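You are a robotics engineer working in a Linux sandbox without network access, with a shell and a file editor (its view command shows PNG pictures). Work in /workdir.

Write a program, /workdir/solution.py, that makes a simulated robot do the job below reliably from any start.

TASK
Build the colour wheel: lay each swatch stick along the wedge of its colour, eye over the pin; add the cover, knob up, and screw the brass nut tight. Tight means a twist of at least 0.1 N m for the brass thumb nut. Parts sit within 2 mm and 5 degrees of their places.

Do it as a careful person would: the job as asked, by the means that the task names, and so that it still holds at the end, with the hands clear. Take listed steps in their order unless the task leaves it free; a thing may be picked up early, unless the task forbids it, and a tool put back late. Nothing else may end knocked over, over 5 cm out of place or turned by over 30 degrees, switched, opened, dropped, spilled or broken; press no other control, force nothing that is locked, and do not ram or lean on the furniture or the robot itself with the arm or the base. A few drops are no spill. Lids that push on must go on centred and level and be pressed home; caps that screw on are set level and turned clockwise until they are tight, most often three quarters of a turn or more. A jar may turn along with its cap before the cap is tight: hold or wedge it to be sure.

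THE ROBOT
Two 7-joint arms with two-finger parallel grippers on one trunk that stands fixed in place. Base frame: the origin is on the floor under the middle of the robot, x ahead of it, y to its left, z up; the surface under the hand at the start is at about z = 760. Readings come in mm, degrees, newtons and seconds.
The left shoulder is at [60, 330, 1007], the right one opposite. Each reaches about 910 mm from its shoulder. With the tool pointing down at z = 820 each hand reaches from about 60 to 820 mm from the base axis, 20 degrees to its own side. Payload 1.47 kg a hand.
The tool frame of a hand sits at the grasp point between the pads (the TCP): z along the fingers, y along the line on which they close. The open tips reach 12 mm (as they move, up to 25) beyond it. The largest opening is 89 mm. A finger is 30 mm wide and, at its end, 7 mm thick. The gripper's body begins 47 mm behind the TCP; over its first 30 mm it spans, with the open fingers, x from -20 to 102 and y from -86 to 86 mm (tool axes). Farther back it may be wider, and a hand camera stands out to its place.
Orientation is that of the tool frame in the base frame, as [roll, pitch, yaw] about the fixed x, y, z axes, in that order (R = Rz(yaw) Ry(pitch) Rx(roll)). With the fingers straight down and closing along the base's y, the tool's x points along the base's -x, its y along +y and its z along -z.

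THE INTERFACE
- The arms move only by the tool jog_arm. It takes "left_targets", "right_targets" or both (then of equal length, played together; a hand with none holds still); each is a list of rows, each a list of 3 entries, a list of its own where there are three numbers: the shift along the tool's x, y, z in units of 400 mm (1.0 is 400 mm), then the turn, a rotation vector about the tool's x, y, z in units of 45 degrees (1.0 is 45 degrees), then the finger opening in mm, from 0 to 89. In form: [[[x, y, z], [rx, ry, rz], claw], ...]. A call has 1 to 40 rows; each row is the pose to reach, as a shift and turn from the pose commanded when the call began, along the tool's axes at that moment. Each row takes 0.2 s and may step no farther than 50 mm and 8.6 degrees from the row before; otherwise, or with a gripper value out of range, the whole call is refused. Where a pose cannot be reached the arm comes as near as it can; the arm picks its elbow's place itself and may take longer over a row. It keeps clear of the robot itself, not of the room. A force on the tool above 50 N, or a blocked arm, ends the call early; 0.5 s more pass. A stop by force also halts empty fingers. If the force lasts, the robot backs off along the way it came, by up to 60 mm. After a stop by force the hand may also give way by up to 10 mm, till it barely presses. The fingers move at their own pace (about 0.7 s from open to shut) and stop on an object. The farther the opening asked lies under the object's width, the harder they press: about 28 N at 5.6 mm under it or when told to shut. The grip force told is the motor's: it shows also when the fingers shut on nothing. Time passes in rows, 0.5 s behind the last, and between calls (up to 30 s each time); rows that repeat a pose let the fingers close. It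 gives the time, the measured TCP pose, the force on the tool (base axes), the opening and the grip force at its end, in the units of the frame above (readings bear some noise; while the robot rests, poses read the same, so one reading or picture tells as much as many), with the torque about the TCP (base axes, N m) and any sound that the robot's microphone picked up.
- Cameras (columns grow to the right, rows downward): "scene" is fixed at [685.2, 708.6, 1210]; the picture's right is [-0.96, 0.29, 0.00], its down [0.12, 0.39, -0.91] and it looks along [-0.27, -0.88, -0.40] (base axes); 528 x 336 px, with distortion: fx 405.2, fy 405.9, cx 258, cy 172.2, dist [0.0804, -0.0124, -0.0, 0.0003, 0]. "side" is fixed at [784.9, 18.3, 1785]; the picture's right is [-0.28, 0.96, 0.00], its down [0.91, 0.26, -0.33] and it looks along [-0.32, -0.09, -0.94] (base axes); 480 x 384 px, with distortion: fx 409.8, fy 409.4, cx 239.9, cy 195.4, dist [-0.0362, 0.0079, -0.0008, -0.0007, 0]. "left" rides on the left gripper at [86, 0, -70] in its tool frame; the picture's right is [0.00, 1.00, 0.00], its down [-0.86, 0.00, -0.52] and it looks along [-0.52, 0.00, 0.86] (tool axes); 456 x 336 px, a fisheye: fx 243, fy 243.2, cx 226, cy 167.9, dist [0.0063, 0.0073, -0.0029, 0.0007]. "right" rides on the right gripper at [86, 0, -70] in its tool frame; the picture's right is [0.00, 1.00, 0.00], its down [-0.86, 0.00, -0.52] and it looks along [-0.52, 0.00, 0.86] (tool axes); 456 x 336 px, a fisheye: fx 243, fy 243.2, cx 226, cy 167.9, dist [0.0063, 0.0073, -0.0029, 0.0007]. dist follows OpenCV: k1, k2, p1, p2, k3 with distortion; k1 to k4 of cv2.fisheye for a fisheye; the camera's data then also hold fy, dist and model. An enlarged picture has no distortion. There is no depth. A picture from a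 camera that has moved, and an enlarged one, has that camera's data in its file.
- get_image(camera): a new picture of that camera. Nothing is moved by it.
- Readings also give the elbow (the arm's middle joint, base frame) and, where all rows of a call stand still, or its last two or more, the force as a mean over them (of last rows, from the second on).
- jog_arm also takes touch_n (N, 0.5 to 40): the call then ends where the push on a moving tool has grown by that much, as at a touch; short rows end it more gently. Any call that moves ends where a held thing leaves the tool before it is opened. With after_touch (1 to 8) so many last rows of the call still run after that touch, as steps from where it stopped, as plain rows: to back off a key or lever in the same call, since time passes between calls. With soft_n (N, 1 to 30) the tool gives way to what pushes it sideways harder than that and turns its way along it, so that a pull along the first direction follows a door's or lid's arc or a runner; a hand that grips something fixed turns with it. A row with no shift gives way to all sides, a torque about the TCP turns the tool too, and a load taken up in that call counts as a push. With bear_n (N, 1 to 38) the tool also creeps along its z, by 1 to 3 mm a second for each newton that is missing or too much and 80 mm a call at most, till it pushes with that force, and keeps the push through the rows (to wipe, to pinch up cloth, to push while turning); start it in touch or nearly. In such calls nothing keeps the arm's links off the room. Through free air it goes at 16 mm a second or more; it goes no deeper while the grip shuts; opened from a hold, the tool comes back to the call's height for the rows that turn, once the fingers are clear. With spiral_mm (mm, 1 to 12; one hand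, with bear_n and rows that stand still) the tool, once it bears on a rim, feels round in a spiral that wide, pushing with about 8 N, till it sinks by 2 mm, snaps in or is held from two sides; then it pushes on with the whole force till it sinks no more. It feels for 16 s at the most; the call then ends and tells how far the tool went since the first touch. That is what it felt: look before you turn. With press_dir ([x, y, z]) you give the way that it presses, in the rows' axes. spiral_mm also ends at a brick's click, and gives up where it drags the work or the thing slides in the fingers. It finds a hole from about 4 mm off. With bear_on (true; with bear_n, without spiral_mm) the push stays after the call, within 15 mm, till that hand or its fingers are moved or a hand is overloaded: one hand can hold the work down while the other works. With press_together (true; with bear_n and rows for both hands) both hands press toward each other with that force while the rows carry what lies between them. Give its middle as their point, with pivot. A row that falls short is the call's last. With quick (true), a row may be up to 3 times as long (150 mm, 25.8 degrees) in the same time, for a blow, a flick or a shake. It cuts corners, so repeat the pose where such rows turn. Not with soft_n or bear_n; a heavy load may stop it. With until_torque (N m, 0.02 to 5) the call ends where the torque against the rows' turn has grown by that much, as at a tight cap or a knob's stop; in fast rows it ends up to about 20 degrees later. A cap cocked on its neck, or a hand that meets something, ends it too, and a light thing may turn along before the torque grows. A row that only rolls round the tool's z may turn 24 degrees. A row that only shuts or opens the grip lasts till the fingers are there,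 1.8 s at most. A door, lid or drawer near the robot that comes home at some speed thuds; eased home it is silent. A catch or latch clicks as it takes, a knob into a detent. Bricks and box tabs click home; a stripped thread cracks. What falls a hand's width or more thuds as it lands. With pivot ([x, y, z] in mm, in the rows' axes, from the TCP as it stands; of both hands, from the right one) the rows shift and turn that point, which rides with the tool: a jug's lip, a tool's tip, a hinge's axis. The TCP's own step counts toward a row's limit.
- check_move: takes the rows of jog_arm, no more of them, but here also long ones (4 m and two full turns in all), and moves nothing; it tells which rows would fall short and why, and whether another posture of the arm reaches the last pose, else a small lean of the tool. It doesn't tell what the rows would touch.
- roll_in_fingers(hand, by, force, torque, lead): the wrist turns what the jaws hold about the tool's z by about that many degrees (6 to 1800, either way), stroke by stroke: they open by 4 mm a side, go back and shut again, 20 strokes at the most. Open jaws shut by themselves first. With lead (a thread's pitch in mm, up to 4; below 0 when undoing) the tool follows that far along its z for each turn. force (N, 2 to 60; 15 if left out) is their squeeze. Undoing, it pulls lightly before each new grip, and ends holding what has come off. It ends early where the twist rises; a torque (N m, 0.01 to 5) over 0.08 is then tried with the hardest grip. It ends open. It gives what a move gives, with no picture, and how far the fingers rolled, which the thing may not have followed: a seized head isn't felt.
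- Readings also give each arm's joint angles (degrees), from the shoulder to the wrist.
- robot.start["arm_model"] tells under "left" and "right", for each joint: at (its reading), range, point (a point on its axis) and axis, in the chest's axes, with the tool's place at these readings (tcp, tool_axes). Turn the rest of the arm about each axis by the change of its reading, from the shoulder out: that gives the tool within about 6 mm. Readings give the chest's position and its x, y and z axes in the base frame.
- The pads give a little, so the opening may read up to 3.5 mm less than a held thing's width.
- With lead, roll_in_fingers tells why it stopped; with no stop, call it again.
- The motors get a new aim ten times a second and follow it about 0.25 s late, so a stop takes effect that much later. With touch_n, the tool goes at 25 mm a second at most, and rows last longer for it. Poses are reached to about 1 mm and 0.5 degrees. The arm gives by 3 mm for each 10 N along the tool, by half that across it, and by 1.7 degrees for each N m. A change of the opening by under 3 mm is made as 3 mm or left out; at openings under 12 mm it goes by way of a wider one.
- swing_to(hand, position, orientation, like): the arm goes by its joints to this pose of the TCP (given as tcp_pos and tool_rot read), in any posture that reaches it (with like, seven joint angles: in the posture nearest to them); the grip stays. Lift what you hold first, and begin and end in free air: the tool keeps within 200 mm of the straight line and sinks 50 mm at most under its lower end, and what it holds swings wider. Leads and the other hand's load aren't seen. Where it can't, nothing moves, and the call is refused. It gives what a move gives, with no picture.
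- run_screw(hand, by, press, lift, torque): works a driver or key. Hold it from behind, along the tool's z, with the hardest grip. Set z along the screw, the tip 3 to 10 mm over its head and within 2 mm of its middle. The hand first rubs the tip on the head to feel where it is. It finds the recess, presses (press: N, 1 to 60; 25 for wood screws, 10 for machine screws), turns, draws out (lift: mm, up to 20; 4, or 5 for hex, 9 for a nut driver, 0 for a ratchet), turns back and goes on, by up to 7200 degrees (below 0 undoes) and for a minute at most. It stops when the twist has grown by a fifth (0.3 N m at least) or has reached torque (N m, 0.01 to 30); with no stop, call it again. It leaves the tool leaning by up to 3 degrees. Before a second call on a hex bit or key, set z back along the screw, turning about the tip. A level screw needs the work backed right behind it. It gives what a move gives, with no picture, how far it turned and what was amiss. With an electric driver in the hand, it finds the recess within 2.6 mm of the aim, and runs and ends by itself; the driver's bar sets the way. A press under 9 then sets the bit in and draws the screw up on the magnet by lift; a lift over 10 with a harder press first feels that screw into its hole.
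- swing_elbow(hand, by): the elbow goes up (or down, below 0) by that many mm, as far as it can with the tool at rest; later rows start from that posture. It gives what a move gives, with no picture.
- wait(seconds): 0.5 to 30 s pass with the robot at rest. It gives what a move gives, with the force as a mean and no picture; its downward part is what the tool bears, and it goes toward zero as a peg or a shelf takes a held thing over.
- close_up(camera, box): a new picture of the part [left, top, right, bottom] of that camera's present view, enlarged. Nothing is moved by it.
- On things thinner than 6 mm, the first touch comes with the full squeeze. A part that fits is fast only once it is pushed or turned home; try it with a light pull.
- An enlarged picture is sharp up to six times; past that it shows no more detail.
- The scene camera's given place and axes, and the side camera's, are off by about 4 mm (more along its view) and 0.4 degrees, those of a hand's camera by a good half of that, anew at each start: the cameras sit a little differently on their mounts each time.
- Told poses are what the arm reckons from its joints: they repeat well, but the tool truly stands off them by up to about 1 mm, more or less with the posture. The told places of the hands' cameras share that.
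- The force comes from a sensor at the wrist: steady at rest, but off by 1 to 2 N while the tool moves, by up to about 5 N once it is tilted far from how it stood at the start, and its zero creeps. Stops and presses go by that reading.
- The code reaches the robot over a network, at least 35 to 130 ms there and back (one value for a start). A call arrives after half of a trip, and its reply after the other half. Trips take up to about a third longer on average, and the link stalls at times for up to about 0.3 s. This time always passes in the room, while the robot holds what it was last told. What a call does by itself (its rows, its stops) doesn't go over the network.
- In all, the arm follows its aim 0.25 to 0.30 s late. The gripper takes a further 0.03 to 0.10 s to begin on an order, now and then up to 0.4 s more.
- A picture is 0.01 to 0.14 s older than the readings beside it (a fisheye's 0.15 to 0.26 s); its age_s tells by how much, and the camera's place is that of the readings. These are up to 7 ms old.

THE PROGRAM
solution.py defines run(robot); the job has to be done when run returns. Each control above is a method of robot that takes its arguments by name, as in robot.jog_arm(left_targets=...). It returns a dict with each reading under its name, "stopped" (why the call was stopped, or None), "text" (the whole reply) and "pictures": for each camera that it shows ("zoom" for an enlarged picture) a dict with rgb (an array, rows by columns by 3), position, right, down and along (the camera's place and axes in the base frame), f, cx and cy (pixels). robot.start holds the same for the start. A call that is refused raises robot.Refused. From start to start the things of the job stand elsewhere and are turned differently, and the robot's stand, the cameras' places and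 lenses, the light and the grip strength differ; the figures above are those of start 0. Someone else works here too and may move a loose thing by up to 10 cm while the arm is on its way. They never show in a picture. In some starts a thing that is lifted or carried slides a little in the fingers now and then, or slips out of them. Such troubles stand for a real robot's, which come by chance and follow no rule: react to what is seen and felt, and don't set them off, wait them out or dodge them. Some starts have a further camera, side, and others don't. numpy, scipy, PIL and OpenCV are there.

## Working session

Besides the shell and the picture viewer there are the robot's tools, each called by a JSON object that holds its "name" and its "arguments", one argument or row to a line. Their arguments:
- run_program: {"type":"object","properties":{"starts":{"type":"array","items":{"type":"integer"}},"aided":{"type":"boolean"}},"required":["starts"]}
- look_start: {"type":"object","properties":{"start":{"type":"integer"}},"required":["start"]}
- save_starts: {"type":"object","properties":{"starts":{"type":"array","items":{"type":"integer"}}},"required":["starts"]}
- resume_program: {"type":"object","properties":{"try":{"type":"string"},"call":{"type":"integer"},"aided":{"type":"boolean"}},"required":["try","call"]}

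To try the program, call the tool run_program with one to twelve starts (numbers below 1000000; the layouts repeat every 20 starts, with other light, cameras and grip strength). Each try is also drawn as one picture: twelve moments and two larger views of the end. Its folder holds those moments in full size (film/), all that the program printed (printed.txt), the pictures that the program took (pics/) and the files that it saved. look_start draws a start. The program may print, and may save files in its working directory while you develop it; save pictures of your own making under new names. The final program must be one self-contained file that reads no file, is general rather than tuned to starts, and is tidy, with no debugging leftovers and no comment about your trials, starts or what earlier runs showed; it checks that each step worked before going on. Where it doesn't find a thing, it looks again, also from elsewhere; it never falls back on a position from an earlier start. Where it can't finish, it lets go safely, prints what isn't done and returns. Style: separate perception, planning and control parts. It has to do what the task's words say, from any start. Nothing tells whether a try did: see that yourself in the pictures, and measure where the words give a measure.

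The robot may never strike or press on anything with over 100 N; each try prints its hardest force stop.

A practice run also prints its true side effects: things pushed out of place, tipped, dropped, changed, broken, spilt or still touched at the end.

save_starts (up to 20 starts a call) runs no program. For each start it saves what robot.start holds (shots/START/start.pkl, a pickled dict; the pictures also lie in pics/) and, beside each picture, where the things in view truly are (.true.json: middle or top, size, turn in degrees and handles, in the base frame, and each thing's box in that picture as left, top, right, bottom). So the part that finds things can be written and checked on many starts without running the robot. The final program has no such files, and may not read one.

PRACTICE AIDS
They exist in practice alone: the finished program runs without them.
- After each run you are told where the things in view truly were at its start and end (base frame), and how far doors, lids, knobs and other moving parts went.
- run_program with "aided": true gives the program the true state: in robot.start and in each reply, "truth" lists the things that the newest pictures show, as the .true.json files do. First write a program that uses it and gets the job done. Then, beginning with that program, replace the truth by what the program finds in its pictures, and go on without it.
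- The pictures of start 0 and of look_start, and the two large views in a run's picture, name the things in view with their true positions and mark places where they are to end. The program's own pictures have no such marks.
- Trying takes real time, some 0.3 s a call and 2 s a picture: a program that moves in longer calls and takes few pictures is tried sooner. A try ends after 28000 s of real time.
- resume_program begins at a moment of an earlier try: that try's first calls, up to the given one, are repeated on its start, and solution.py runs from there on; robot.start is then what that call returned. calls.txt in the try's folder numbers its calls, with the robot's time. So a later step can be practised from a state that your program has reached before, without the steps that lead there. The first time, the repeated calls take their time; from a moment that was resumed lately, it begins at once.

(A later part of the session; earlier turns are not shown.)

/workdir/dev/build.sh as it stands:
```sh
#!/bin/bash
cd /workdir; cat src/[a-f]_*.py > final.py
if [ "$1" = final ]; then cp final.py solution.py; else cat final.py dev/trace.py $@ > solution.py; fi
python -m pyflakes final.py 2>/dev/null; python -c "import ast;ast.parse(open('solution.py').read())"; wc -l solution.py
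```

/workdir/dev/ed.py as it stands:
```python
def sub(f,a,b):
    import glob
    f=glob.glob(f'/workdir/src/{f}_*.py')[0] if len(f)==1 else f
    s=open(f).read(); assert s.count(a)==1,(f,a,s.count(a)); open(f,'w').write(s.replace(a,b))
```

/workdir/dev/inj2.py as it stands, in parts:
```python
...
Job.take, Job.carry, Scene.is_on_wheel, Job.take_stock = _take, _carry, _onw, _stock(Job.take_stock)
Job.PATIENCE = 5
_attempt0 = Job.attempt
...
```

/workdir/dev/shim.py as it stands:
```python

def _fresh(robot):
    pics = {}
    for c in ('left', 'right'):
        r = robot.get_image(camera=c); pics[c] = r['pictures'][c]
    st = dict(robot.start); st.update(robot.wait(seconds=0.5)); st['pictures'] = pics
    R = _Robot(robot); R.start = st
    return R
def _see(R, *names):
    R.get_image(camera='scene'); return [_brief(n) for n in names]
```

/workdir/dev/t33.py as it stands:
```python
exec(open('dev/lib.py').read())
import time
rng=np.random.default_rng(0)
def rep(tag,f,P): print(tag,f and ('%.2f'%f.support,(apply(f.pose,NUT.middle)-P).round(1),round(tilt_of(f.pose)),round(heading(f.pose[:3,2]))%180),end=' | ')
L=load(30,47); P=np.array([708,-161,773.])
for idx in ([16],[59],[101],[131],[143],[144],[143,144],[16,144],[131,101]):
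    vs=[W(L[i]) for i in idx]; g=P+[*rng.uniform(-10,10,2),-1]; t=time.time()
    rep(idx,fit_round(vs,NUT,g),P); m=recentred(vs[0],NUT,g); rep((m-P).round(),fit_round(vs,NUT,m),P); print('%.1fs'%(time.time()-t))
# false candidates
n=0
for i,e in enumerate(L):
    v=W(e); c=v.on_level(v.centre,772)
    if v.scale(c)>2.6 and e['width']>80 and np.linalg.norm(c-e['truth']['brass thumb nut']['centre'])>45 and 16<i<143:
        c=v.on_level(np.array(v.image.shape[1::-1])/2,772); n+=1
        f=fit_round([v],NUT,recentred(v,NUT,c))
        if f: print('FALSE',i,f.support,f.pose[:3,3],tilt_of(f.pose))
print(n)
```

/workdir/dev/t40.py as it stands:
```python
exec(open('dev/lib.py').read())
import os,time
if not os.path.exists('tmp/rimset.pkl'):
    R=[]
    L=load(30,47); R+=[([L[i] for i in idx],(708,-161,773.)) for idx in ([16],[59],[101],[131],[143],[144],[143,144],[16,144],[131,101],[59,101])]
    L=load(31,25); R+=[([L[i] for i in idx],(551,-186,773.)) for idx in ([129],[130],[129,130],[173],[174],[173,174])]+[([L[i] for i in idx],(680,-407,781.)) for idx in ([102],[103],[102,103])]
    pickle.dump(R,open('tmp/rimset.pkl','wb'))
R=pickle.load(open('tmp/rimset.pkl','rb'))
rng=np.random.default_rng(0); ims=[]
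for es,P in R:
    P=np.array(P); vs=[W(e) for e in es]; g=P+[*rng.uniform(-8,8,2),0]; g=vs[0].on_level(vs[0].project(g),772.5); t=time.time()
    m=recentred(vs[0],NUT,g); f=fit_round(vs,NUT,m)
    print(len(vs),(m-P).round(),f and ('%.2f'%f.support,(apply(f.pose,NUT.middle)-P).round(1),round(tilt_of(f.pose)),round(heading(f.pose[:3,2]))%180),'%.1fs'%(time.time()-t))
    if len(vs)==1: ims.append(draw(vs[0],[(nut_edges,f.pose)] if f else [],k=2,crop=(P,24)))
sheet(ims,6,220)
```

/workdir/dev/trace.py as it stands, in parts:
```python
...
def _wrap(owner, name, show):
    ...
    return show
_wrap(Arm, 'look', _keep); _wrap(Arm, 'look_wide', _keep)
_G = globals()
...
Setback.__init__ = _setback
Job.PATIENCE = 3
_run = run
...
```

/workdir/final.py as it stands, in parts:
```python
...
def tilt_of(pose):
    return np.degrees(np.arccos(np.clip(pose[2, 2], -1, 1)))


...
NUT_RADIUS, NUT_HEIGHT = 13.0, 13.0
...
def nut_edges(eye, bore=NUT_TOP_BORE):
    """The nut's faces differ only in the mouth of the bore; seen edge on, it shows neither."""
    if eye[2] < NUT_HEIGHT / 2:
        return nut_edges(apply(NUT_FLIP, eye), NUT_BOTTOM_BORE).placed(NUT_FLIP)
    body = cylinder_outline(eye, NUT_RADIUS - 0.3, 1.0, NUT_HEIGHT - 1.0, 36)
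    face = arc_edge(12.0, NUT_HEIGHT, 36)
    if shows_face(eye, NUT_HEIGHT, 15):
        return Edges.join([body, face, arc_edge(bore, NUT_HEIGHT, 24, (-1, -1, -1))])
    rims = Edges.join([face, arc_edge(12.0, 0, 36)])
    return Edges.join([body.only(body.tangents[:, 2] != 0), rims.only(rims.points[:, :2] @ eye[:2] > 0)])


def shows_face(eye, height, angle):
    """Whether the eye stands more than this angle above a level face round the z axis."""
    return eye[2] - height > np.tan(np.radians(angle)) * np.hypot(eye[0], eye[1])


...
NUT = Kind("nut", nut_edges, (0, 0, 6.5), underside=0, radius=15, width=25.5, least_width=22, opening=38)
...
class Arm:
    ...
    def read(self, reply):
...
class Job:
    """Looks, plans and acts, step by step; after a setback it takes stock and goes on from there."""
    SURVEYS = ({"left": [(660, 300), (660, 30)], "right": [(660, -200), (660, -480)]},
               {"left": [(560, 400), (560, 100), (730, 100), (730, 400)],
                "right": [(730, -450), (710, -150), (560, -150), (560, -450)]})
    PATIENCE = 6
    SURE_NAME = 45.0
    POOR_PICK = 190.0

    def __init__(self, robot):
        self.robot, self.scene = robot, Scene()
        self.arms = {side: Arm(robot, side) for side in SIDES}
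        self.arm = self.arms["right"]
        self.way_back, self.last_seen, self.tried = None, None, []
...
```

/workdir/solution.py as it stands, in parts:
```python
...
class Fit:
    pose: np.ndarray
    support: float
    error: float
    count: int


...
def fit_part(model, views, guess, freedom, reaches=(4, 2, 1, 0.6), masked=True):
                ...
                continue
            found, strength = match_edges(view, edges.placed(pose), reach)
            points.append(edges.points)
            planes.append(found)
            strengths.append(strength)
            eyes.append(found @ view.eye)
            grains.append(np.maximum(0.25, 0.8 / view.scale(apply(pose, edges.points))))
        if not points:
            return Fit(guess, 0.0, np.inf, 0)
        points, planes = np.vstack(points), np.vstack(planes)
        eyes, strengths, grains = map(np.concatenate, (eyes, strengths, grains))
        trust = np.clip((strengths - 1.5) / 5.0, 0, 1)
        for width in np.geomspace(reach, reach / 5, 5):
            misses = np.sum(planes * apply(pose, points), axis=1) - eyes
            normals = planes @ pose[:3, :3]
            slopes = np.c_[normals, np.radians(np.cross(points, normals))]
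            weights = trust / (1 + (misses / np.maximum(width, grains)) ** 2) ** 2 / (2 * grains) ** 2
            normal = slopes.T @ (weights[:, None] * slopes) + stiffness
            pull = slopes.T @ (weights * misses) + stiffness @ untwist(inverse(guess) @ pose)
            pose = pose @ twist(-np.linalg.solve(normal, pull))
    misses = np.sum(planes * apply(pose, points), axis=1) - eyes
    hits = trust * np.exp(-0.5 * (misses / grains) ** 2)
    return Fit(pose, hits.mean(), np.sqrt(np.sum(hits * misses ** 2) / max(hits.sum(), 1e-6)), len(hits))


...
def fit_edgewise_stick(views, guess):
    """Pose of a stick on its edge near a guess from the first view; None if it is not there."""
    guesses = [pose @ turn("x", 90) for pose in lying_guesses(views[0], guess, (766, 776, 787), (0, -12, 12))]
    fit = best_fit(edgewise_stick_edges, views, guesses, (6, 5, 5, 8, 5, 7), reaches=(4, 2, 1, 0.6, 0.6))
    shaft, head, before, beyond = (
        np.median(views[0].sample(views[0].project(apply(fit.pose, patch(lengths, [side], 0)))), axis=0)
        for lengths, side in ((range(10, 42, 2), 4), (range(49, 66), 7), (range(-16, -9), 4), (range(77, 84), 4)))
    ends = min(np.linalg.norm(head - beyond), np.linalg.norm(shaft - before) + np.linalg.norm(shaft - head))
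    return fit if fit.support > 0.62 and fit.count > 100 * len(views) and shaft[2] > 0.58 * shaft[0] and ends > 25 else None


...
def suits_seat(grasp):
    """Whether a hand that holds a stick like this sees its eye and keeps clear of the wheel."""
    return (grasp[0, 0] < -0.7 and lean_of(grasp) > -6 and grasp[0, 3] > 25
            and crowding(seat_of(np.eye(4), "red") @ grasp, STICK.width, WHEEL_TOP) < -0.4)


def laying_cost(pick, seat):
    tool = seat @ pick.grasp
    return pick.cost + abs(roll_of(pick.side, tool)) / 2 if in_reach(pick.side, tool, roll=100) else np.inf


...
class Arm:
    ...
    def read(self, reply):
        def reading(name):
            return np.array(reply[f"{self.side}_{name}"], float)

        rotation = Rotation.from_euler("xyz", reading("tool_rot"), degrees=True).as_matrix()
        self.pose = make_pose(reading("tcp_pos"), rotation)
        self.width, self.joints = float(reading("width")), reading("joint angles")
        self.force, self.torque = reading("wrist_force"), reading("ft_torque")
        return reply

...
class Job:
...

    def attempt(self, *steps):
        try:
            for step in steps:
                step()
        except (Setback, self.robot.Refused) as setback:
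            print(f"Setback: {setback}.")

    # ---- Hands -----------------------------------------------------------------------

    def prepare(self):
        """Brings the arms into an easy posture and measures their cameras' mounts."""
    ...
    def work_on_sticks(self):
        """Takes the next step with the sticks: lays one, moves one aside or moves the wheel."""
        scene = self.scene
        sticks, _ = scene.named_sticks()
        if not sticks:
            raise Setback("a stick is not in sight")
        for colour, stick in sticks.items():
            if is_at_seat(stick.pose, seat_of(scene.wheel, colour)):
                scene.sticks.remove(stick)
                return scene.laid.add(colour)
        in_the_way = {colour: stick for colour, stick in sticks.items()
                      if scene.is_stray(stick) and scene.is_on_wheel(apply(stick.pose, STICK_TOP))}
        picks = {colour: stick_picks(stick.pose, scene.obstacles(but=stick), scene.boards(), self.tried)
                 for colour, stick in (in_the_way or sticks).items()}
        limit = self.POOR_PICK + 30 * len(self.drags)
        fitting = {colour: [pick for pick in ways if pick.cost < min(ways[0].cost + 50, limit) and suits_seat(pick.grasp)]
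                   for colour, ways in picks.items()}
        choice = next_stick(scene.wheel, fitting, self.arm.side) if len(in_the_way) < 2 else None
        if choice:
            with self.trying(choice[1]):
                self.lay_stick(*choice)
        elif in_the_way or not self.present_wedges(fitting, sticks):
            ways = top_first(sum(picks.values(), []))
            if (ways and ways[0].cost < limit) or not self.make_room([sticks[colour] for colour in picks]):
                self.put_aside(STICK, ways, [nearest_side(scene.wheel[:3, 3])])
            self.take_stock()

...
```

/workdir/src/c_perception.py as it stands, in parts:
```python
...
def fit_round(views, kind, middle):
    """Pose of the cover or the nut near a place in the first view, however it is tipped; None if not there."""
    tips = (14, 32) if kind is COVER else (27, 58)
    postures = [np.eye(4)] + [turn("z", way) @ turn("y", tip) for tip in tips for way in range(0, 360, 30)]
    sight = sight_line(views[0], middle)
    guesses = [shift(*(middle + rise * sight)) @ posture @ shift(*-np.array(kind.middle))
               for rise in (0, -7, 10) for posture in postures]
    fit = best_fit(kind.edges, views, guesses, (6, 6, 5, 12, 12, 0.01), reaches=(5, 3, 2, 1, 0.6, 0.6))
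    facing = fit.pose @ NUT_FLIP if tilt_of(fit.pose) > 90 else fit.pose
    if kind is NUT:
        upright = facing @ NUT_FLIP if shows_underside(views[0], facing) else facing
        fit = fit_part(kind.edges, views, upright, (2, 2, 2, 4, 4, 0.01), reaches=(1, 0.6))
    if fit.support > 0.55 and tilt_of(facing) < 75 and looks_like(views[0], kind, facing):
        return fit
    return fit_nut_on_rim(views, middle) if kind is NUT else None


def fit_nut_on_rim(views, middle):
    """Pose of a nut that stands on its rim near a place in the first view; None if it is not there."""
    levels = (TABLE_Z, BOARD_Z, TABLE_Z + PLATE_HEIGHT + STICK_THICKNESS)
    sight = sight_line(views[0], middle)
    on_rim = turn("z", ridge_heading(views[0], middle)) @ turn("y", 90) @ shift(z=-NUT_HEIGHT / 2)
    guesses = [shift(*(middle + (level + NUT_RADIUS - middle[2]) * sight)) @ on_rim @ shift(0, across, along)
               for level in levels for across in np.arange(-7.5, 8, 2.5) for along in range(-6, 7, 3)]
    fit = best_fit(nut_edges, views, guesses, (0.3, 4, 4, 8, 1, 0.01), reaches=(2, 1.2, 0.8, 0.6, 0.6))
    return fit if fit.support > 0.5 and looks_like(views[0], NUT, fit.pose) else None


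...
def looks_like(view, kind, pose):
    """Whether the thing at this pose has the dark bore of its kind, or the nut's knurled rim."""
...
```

View /workdir/tmp/a.png

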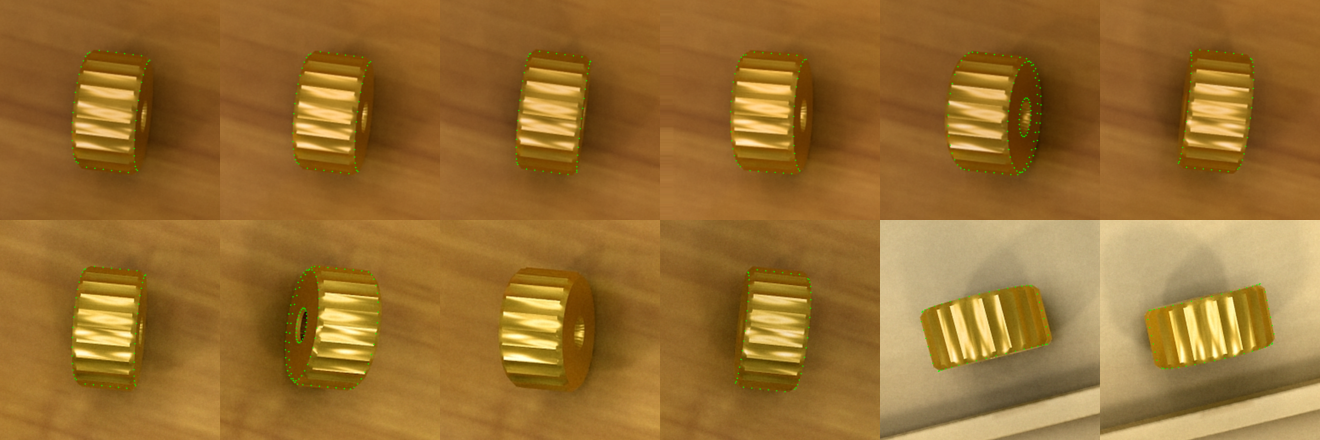

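```bash
cd /workdir && cat > tmp/e.py <<'EOF'
exec(open('dev/ed.py').read())
sub('b','if shows_face(eye, NUT_HEIGHT, 15):','if shows_face(eye, NUT_HEIGHT, 28):')
sub('f','PATIENCE = 6','PATIENCE = 10')
EOF
python tmp/e.py; python dev/t40.py | cut -c1-90; python dev/t33.py | grep -E 'FALSE|^[0-9]'; cat dev/mkres.py
```

```text
1 [-5. -0. -0.] ('0.81', array([-0.1, -0.9, -0. ]), 90, 98) 1.9s
1 [-5. -3. -0.] ('0.80', array([-0.3, -1.2, -0. ]), 90, 98) 1.9s
1 [-6.  1. -0.] ('0.78', array([-0.4, -1. ,  0. ]), 90, 98) 1.8s
1 [-5. -1. -0.] ('0.83', array([-0.5, -0.9, -0. ]), 90, 99) 1.8s
1 [-6.  1. -0.] ('0.83', array([-0.5, -1.3,  0. ]), 90, 98) 1.8s
1 [ 6.  0. -0.] ('0.77', array([-0. , -0.8,  0. ]), 90, 99) 1.8s
2 [-6.  1. -0.] ('0.75', array([-0.3, -1. , -0.5]), 90, 98) 3.2s
2 [-5. -0. -0.] ('0.78', array([-0.1, -0.9, -0. ]), 90, 98) 3.2s
2 [-5. -1. -0.] ('0.79', array([-0.5, -1. ,  0.1]), 90, 99) 3.2s
2 [-5. -3. -0.] ('0.74', array([-0.3, -1.1, -0.1]), 90, 98) 3.1s
1 [-4.  1. -0.] ('0.73', array([ 0.6, -0.1,  0. ]), 90, 101) 1.8s
1 [-5. -2. -0.] ('0.85', array([0.6, 0.1, 0. ]), 90, 102) 1.8s
2 [-4.  1. -0.] ('0.77', array([ 0.5, -0.1, -0.1]), 90, 101) 3.1s
1 [-4.  1. -0.] ('0.76', array([0.4, 0.3, 0. ]), 90, 100) 1.8s
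1 [-5. -1. -0.] ('0.68', array([-0.1, -0.2,  0. ]), 90, 101) 1.8s
2 [-4.  1. -0.] ('0.69', array([0.4, 0. , 0.4]), 90, 101) 2.7s
1 [-0.  1. -8.] ('0.82', array([0.5, 1. , 0. ]), 90, 7) 1.4s
1 [ 2. -3. -8.] ('0.82', array([ 0.9, -0.1,  0. ]), 90, 7) 1.6s
2 [-0.  1. -8.] ('0.81', array([ 0.7,  0.4, -0.1]), 90, 6) 2.4s
FALSE 30 0.6010262275833348 [596.95 -49.25 800.01] 5.272846369792018
FALSE 72 0.7000016865738513 [596.74 -52.01 803.3 ] 0.928341254936102
FALSE 117 0.7808445316725967 [595.29 -50.78 803.85] 1.3727129856354912
FALSE 131 0.8279876823702544 [ 708.47 -168.29  773.02] 90.20353761524606
43
# usage: mkres.py RUN START CALL [gain] -> builds solution.py that resumes with what the job knew
exec(open('dev/lib.py').read())
import re,os
run,st,call=map(int,sys.argv[1:4]); gain=int(sys.argv[4]) if len(sys.argv)>4 else 2
L=load(run,st); T={}
for e in L[:12]:
    for k,v in e['truth'].items():
        if 'centre' in v: T.setdefault(k,v)
rails=[true_stick(T,c) for c in COLOURS]
last=None; n=0
for l in open(f'runs/{run:03d}_start{st}/trace.txt'):
    m=re.match(r'#(\d+)',l)
    if m: n=int(m[1])
    if n>call: break
    if 'INJECT' in l: last=[float(x) for x in re.search(r'\[(.*)\]',l)[1].split()]; kind=l.split()[2]
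if len(sys.argv)>5: last=[float(x) for x in sys.argv[5].split(',')]
open('tmp/res.py','w').write(open('dev/shim.py').read()+f'''
class _Abort(Exception): pass
Job.PATIENCE = 4
def run(robot):
    t0 = time.time(); R = _fresh(robot); job = Job(R); sc = job.scene
    sc.rail_places = [flat_pose(p[:3], p[3]) for p in {[[*np.round(p[:3,3],1).tolist(),round(float(heading(p[:3,0])),1)] for p in rails]}]
    sc.handled = {{STICK}} | {{'stick': set(), 'cover': {{COVER}}, 'nut': {{COVER, NUT}}}}['{kind}']
    sc.first_heading = {T['colour wheel base']['yaw']+90}
    job.last_seen = np.array([{last[0]}, {last[1]}, BOARD_Z]); job.left_facing = np.array({sys.argv[6] if len(sys.argv)>6 else [0,0,0]})
    for a in job.arms.values(): a.set_fingers(60); a.rise(900)
    w0 = Job.work_on_sticks; first = []
    def w(self):
        first.append(len(sc.missing()))
        if first[0] - first[-1] >= {gain} or R.n > 500: print('missing', first[0], '->', first[-1], 'calls', R.n); raise _Abort()
        w0(self)
    Job.work_on_sticks = w
    try: job.run(); print(sc.undone())
    except _Abort: pass
    except Exception: traceback.print_exc(); traceback.print_exc(file=_F)
    finally: _finish(t0)
''')
os.system('dev/build.sh tmp/res.py')
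```

```bash
cd /workdir && cat > tmp/e.py <<'EOF'
exec(open('dev/ed.py').read())
sub('c','''    if fit.support > 0.55 and tilt_of(facing) < 75 and looks_like(views[0], kind, facing):
        return fit
    return fit_nut_on_rim(views, middle) if kind is NUT else None
''','''    fits = [fit] if fit.support > 0.55 and tilt_of(facing) < 75 and looks_like(views[0], kind, facing) else []
    if kind is NUT and not (fits and fit.support > 0.7):
        fits.append(fit_nut_on_rim(views, middle))
    return max(filter(None, fits), key=lambda fit: fit.support, default=None)
''')
sub('c','return fit if fit.support > 0.5 and looks_like(views[0], NUT, fit.pose)','return fit if fit.support > 0.55 and looks_like(views[0], NUT, fit.pose)')
sub('dev/mkres.py',"last=None; n=0","last=None; n=0; kind='nut'")
EOF
python tmp/e.py; python dev/mkres.py 31 25 246 2 639,-359
```

```text
2352 solution.py
```

{"name": "resume_program", "arguments": {
  "try": "031_start25",
  "call": 246,
  "aided": true
}}

```text
start 25: the program ran to its end; ended at 1072 s after 238 calls; force stops 0; side effects: none; picture: runs/034_start25/film.png
truly, at the start (base frame, mm): colour wheel base middle [656.0, -78.0, 787.0], turned -33.0 degrees; red swatch stick middle [635.0, -372.0, 778.0], turned -173.0 degrees; orange swatch stick middle [584.0, 191.0, 778.0], turned 179.0 degrees; yellow swatch stick middle [621.0, -253.0, 778.0], turned -173.0 degrees; green swatch stick middle [582.0, 111.0, 778.0], turned 179.0 degrees; teal swatch stick middle [644.0, -451.0, 778.0], turned -173.0 degrees; blue swatch stick middle [586.0, 271.0, 778.0], turned 179.0 degrees; purple swatch stick middle [630.0, -332.0, 778.0], turned -173.0 degrees; pink swatch stick middle [581.0, 71.0, 778.0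], turned 179.0 degrees; white swatch stick middle [585.0, 231.0, 778.0], turned 179.0 degrees; grey swatch stick middle [639.0, -412.0, 778.0], turned -173.0 degrees; black swatch stick middle [583.0, 151.0, 778.0], turned 179.0 degrees; brown swatch stick middle [626.0, -292.0, 778.0], turned -173.0 degrees; round hub cover middle [707.0, 180.0, 776.0], turned -35.0 degrees; brass thumb nut middle [629.0, -501.0, 767.0], turned 88.0 degrees; right colour wheel parts board middle [662.0, -349.0, 768.0], turned -83.0 degrees
truly, at the end (base frame, mm): colour wheel base middle [658.0, -78.0, 787.0], turned -42.0 degrees; red swatch stick middle [697.0, -35.0, 782.0], turned 48.0 degrees; orange swatch stick middle [713.0, -60.0, 782.0], turned 18.0 degrees; yellow swatch stick middle [714.0, -90.0, 782.0], turned -12.0 degrees; green swatch stick middle [700.0, -116.0, 782.0], turned -43.0 degrees; teal swatch stick middle [675.0, -132.0, 782.0], turned -72.0 degrees; blue swatch stick middle [645.0, -133.0, 782.0], turned -102.0 degrees; purple swatch stick middle [619.0, -119.0, 782.0], turned -132.0 degrees; pink swatch stick middle [603.0, -95.0, 782.0], turned -162.0 degrees; white swatch stick middle [602.0, -65.0, 782.0], turned 168.0 degrees; grey swatch stick middle [616.0, -39.0, 782.0], turned 138.0 degrees; black swatch stick middle [641.0, -23.0, 782.0], turned 108.0 degrees; brown swatch stick middle [671.0, -21.0, 782.0], turned 78.0 degrees; round hub cover middle [658.0, -77.0, 793.0], turned -70.0 degrees; brass thumb nut middle [658.0, -78.0, 809.0], turned 139.0 degrees; right colour wheel parts board middle [662.0, -349.0, 768.0], turned -83.0 degrees
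truly, parts that move: right table drawer slides from 0 (shut) to 300 (open) mm: 0 at the start, 0 to 0 on the way, 0 at the end; sanding bit turns from 0 (shut) to 360 (open) degrees: -0 at the start, -0 to -0 on the way, -0 at the end
Setback: the right arm was stopped: stopped in row 5 (right hand): the held thing left the tool; the commanded pose is now the measured one.
[]
```

```bash
cd /workdir && grep -vE 'wheel sup|stick (sup|NONE)|height|unwind|inspect|let_go|take_stock|mount|joints' runs/034_start25/trace.txt | sed -E "s/.base.*'nut'//" | cut -c1-190 | head -90
```

```text
   truth odd {: ([680.0, -407.0, 781.0], 96.0, 90)}
#28 add_cover 
#28 add_nut 
     v7 nut sup 0.84 48 [ 673.71 -406.99  781.03] yaw -173.13 tilt 90.13
     v7+ nut sup 0.75 96 [ 673.93 -407.29  780.92] yaw -173.54 tilt 90.2
#32 put_aside nut 15 ['right']
#33 take nut right lean 85/-5 facing -0.1 open 38 cost 88 tip [-4.2  0.   6.1]
     lower left -0.61 F [ 0.   0.  -0.1]
     grip 25.9 F [-0.1 -0.3 -0.1]
     lower left 9.29 F [-0.6 -0.1  0.6]
     v12 wheel NONE
   truth odd {: ([541.0, -193.0, 766.0], 100.0, 180)}
     v16 nut sup 0.81 96 [ 541.61 -193.07  774.19] yaw 149.08 tilt 179.58
     v16+ nut sup 0.79 192 [ 541.5  -192.88  773.11] yaw 179.76 tilt 179.76
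#60 put_aside nut 472 ['right']
#61 take nut right lean -125/55 facing -0.2 open 38 cost 398 tip [-3.3  9.2 -0.1]
     lower left 0.23 F [-0.2 -0.1 -0.1]
     grip 25.9 F [-0.4 -0.1  0. ]
     lower left 9.02 F [0.  0.2 0. ]
   truth odd {: ([583.0, -533.0, 773.0], 154.0, 90)}
     v25 nut sup 0.83 48 [ 580.84 -538.14  773.05] yaw 62.38 tilt 89.74
     v25+ nut sup 0.76 96 [ 580.97 -538.27  773.23] yaw 61.66 tilt 89.66
#90 put_aside nut 30 ['right']
#91 take nut right lean 85/-5 facing -0.1 open 38 cost 98 tip [-4.2  0.   6.1]
     lower left 0.43 F [-0.3 -0.1 -0.3]
     grip 25.5 F [-0.6 -0.1 -0.1]
     lower left 9.59 F [-0.3 -0.2  0.1]
   truth odd {: ([665.0, -533.0, 767.0], -108.0, 0)}
     v34 nut sup 0.81 96 [ 665.03 -534.34  762.08] yaw -0.06 tilt 3.8
     v34+ nut sup 0.78 192 [ 665.57 -533.34  760.93] yaw 0.44 tilt 0.26
#120 take nut right lean 0/0 facing 0.8 open 38 cost 5 tip [ 0.  -0.   2.3]
     lower left -0.6 F [-0.3  0.  -0.3]
     grip 25.5 F [-0.1  0.   0.1]
   #123 jog_arm stopped in row 5 (right hand): the held thing left the tool; the commanded pose is now the measured one
   SETBACK the right arm was stopped: stopped in row 5 (right hand): the held thing left the tool; the commanded pose is now the measured one ['set_on_post', 'fetch_round', 'take', 'go']
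     grip 0.0 F [-0.2 -0.2 -0.6]
     hand right [ 666.07 -534.23  870.17] [-29.4  37.7  15.2  77.   -9.7  66.3   8.4]
     v40 wheel NONE
   truth odd {: ([679.0, -500.0, 773.0], 156.0, 90)}
#142 add_cover 
#142 add_nut 
     v44 nut sup 0.84 48 [ 677.35 -505.15  773.03] yaw 64.57 tilt 89.79
     v44+ nut sup 0.79 96 [ 677.34 -505.27  773.36] yaw 64.48 tilt 89.57
#146 put_aside nut 24 ['right']
#147 take nut right lean 85/-5 facing -0.1 open 38 cost 96 tip [-4.2  0.   6.1]
     lower left -0.54 F [-0.2  0.  -0.3]
     grip 25.5 F [-0.2  0.2  0.1]
     lower left 9.49 F [-0.3 -0.1  0. ]
   truth odd {: ([621.0, -533.0, 767.0], 158.0, 0)}
     v53 nut sup 0.8 96 [ 622.34 -531.16  758.78] yaw 91.01 tilt 6.34
     v53+ nut sup 0.81 192 [ 621.69 -532.64  760.  ] yaw -0.01 tilt 0.19
#176 take nut right lean 0/-0 facing -0.5 open 38 cost 4 tip [ 0.  -0.   2.3]
     lower left -0.6 F [-0.1 -0.2 -0.1]
     grip 25.5 F [-0.2  0.  -0.1]
     v56 held sup 0.89 108 d [-0.15 -0.05 -0.25 -0.02 -0.52 -0.  ]
     v57 held sup 0.89 108 d [-0.18 -0.43  0.41 -0.39 -0.05 -0.  ]
     lower left 3.8 F [-0.7 -0.3 -0.8]
#187 screw_nut 
     lower left -0.73 F [-0.2 -0.2 -0.3]
   #191 roll_in_fingers fingers rolled: 1080.0 | strokes: 7
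     grip 25.9 F [-0.5  0.9 -0.2]
     twist 0.02 F [-0.5  0.  -0.4] ([658.0, -77.0, 812.0], 156.0, 0) ([658.0, -77.0, 787.0], -42.0, 0)
     lower left -0.49 F [-0.4 -0.1 -0.3]
   #215 roll_in_fingers fingers rolled: 1070.0 | strokes: 7
     grip 25.5 F [-0.7  0.2 -0.1]
     twist 0.18 F [-0.8 -0.3 -0.4] ([658.0, -78.0, 809.0], 139.0, 0) ([658.0, -78.0, 787.0], -42.0, 0)
     hand right [659.04 -76.48 872.55] [18.4 39.9  6.8 72.3 -4.7 68.   2.4]
END real 409.19 cpu 65.93
```

```bash
cd /workdir && n=$(grep 'add_nut' runs/031_start33/trace.txt | head -1 | sed -E 's/#([0-9]+).*/\1/'); echo $n; python dev/mkres.py 31 33 $n 2 586,-15; cat >> solution.py <<'EOF'
_ss = screwing_sides
def screwing_sides(wheel, slack=8): return sorted(_ss(wheel, slack))
EOF
```

```text
256
2352 solution.py
```

{"name": "resume_program", "arguments": {
  "try": "031_start33",
  "call": 256,
  "aided": true
}}

```text
start 33: the program ran to its end; ended at 750 s after 98 calls; force stops 0; side effects: none; picture: runs/035_start33/film.png
truly, at the start (base frame, mm): colour wheel base middle [582.0, -12.0, 787.0], turned -67.0 degrees; red swatch stick middle [565.0, -311.0, 778.0], turned 177.0 degrees; orange swatch stick middle [568.0, 314.0, 778.0], turned 167.0 degrees; yellow swatch stick middle [572.0, -191.0, 778.0], turned 177.0 degrees; green swatch stick middle [550.0, 236.0, 778.0], turned 167.0 degrees; teal swatch stick middle [560.0, -391.0, 778.0], turned 177.0 degrees; blue swatch stick middle [585.0, 392.0, 778.0], turned 167.0 degrees; purple swatch stick middle [567.0, -271.0, 778.0], turned 177.0 degrees; pink swatch stick middle [541.0, 197.0, 778.0], turned 167.0 degrees; white swatch stick middle [577.0, 353.0, 778.0], turned 167.0 degrees; grey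 swatch stick middle [563.0, -351.0, 778.0], turned 177.0 degrees; black swatch stick middle [559.0, 275.0, 778.0], turned 167.0 degrees; brown swatch stick middle [570.0, -231.0, 778.0], turned 177.0 degrees; round hub cover middle [657.0, 153.0, 776.0], turned 163.0 degrees; brass thumb nut middle [681.0, -267.0, 774.0], turned -90.0 degrees; left colour wheel parts board middle [592.0, 288.0, 768.0], turned -103.0 degrees
truly, at the end (base frame, mm): colour wheel base middle [585.0, -14.0, 787.0], turned -72.0 degrees; red swatch stick middle [640.0, 3.0, 782.0], turned 18.0 degrees; orange swatch stick middle [641.0, -26.0, 782.0], turned -12.0 degrees; yellow swatch stick middle [628.0, -53.0, 782.0], turned -42.0 degrees; green swatch stick middle [603.0, -69.0, 782.0], turned -72.0 degrees; teal swatch stick middle [574.0, -70.0, 782.0], turned -102.0 degrees; blue swatch stick middle [547.0, -56.0, 782.0], turned -132.0 degrees; purple swatch stick middle [531.0, -32.0, 782.0], turned -162.0 degrees; pink swatch stick middle [530.0, -2.0, 782.0], turned 168.0 degrees; white swatch stick middle [543.0, 24.0, 782.0], turned 138.0 degrees; grey swatch stick middle [568.0, 40.0, 782.0], turned 108.0 degrees; black swatch stick middle [597.0, 41.0, 782.0], turned 78.0 degrees; brown swatch stick middle [624.0, 28.0, 782.0], turned 48.0 degrees; round hub cover middle [586.0, -14.0, 793.0], turned 140.0 degrees; brass thumb nut middle [585.0, -14.0, 809.0], turned -131.0 degrees; left colour wheel parts board middle [592.0, 288.0, 768.0], turned -103.0 degrees
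[]
```

```bash
cd /workdir && grep -E 'twist|roll_in|hand |SETB|joints' runs/035_start33/trace.txt | cut -c1-200; for d in runs/031_start*; do echo $d $(grep twist $d/trace.txt | awk '{print $2}'); done
```

```text
   #50 roll_in_fingers fingers rolled: 1070.0 | strokes: 7
     twist 0.02 F [ 0.1  0.  -0.1] ([585.0, -14.0, 812.0], -106.0, 0) ([585.0, -14.0, 787.0], -72.0, 0)
   #74 roll_in_fingers fingers rolled: 1080.0 | strokes: 7
     twist 0.16 F [0.  0.1 0. ] ([585.0, -14.0, 809.0], -131.0, 0) ([585.0, -14.0, 787.0], -72.0, 0)
     hand left [585.92 -15.   872.49] [26.8 35.3  8.9 79.9 -5.8 65.6  3.2]
joints right [-120.2   -4.6   -8.2   83.9  -33.8   17.3  -18.4] [ 13.7  42.5 104.8 127.1   4.3  81.4  26.7]
joints left [  -9.    -8.4  -35.4   79.5  -32.4   22.8 -162.2] [ 35.4  46.3  40.1 115.5  12.   71.2  33.9]
runs/031_start21 0.02 0.16
runs/031_start24 0.02 0.18
runs/031_start25
runs/031_start28 0.02 0.17
runs/031_start30 0.01 0.12 0.16
runs/031_start33 0.01 0.15
runs/031_start34 0.02 0.17
runs/031_start35 0.02 0.13 0.19
```

```bash
cd /workdir && rm -rf old/src_v4 && cp -r src old/src_v4 && dev/build.sh final && awk 'length>118 {print FILENAME":"FNR": "length}' src/*.py; python - <<'EOF'
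import ast,re
s=open('/workdir/final.py').read(); t=ast.parse(s)
names=set()
for n in ast.walk(t):
    if isinstance(n,(ast.FunctionDef,ast.ClassDef)): names.add(n.name)
    if isinstance(n,ast.Name) and isinstance(n.ctx,ast.Store) and n.id.isupper(): names.add(n.id)
    if isinstance(n,ast.Attribute) and isinstance(n.ctx,ast.Store): names.add(n.attr)
    if isinstance(n,ast.AnnAssign): names.add(n.target.id)
loads={n.id for n in ast.walk(t) if isinstance(n,ast.Name) and isinstance(n.ctx,ast.Load)}|{n.attr for n in ast.walk(t) if isinstance(n,ast.Attribute) and isinstance(n.ctx,ast.Load)}
print('unused',[n for n in names if n not in loads])
for f in ast.walk(t):
    if isinstance(f,ast.FunctionDef):
        u={n.id for n in ast.walk(f) if isinstance(n,ast.Name) and isinstance(n.ctx,ast.Load)}
        a=[x.arg for x in f.args.args if x.arg not in u and x.arg!='self']; l={n.id for n in ast.walk(f) if isinstance(n,ast.Name) and isinstance(n.ctx,ast.Store)}-u-{'_'}
        if a or l: print(f.name,a,l)
print([ (f.name,f.end_lineno-f.lineno) for f in ast.walk(t) if isinstance(f,ast.FunctionDef) and f.end_lineno-f.lineno>28])
EOF
grep -n -A12 '^def unrolled' src/c_perception.py | head -12; grep -n '\.error\|\.force\b' final.py | head
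```

```text
2225 solution.py
src/c_perception.py:340: 124
src/f_job.py:475: 122
unused ['__init__']
wheel_edges ['eye'] set()
stick_edges ['eye'] set()
covered_stick_edges ['eye'] set()
[('fit_part', 32), ('round_picks', 29)]
288:def unrolled(stick):
289-    return levelled(stick) @ turn("y", -np.degrees(np.arcsin(stick[2, 0])))
290-
291-
292-def settled(stick):
293-    """A stick's measured pose, put right where it lies flat on the table or a board."""
294-    ends = apply(stick, [(0, 0, -2), (66, 0, -2)])[:, 2]
295-    for level in (TABLE_Z, BOARD_Z):
296-        if np.abs(ends - level).max() < 1.7:
297-            return shift(z=level - ends.mean()) @ levelled_stick(stick)
298-    return stick
299-
1420:        self.force, self.torque = reading("wrist_force"), reading("ft_torque")
```

```bash
cd /workdir && cat > tmp/e.py <<'EOF'
exec(open('dev/ed.py').read())
sub('c','''    pose: np.ndarray
    support: float
    error: float
    count: int
''','''    """A measured pose, the share of the part's edge points found there and how many were looked for."""
    pose: np.ndarray
    support: float
    count: int
''')
sub('c','Fit(guess, 0.0, np.inf, 0)','Fit(guess, 0.0, 0)')
sub('c','return Fit(pose, hits.mean(), np.sqrt(np.sum(hits * misses ** 2) / max(hits.sum(), 1e-6)), len(hits))','return Fit(pose, hits.mean(), len(hits))')
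sub('c','''    return fit if fit.support > 0.62 and fit.count > 100 * len(views) and shaft[2] > 0.58 * shaft[0] and ends > 25 else None
''','''    found = fit.support > 0.62 and fit.count > 100 * len(views)
    return fit if found and shaft[2] > 0.58 * shaft[0] and ends > 25 else None
''')
sub('e','''        self.width, self.joints = float(reading("width")), reading("joint angles")
        self.force, self.torque = reading("wrist_force"), reading("ft_torque")
''','''        self.width, self.joints, self.torque = float(reading("width")), reading("joint angles"), reading("ft_torque")
''')
sub('f','''        fitting = {colour: [pick for pick in ways if pick.cost < min(ways[0].cost + 50, limit) and suits_seat(pick.grasp)]
                   for colour, ways in picks.items()}
''','''        fitting = {colour: picks_for_laying(ways, limit) for colour, ways in picks.items()}
''')
sub('d','''def laying_cost(pick, seat):''','''def picks_for_laying(picks, limit):
    """Those of a stick's best picks that cost less than the limit and allow it to be laid at once."""
    return [pick for pick in picks if pick.cost < min(picks[0].cost + 50, limit) and suits_seat(pick.grasp)]


def laying_cost(pick, seat):''')
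sub('f','''    def attempt(self, *steps):
        try:
            for step in steps:
                step()
        except (Setback, self.robot.Refused) as setback:
            print(f"Setback: {setback}.")
''','''    def attempt(self, *steps):
        """Takes the steps up to the first that goes wrong, is refused or cannot evaluate its pictures."""
        try:
            for step in steps:
                step()
        except (Setback, self.robot.Refused) as setback:
            print(f"Setback: {setback}.")
        except (ValueError, LookupError, cv2.error) as error:
            print(f"Setback: what was seen could not be evaluated ({error}).")
''')
sub('dev/trace.py',"_wrap(Arm, 'look', _keep);","_wrap(Arm, 'read', lambda r, arm, rep: setattr(arm, 'force', np.array(rep[arm.side + '_wrist_force'])))\n_wrap(Arm, 'look', _keep);")
sub('dev/trace.py',"Job.PATIENCE = 3","Job.PATIENCE = 5")
EOF
python tmp/e.py; dev/build.sh final; grep -nE '#' solution.py | grep -vE '# (====|----)' | cut -c1-150 | head -30
```

```text
2232 solution.py
19:# Geometry
97:# Models of the hand and the parts
104:# Wedge colours, clockwise as seen from above.
114:# The wheel's frame lies on top of its plate, x along the red wedge.
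121:# A stick's frame lies in the middle of its eye, x toward its head.
127:# The frames of the cover and the nut lie in the middle of their undersides.
133:# The nut's height over the plate where its thread takes and where it is home; twists in N m.
138:# The pads end this far short of the fingertips.
316:# Points on the tops of things, in their own frames, which the fingers have to keep clear of.
345:# Perception
935:# Planning
1401:# Control
1545:# The job
```

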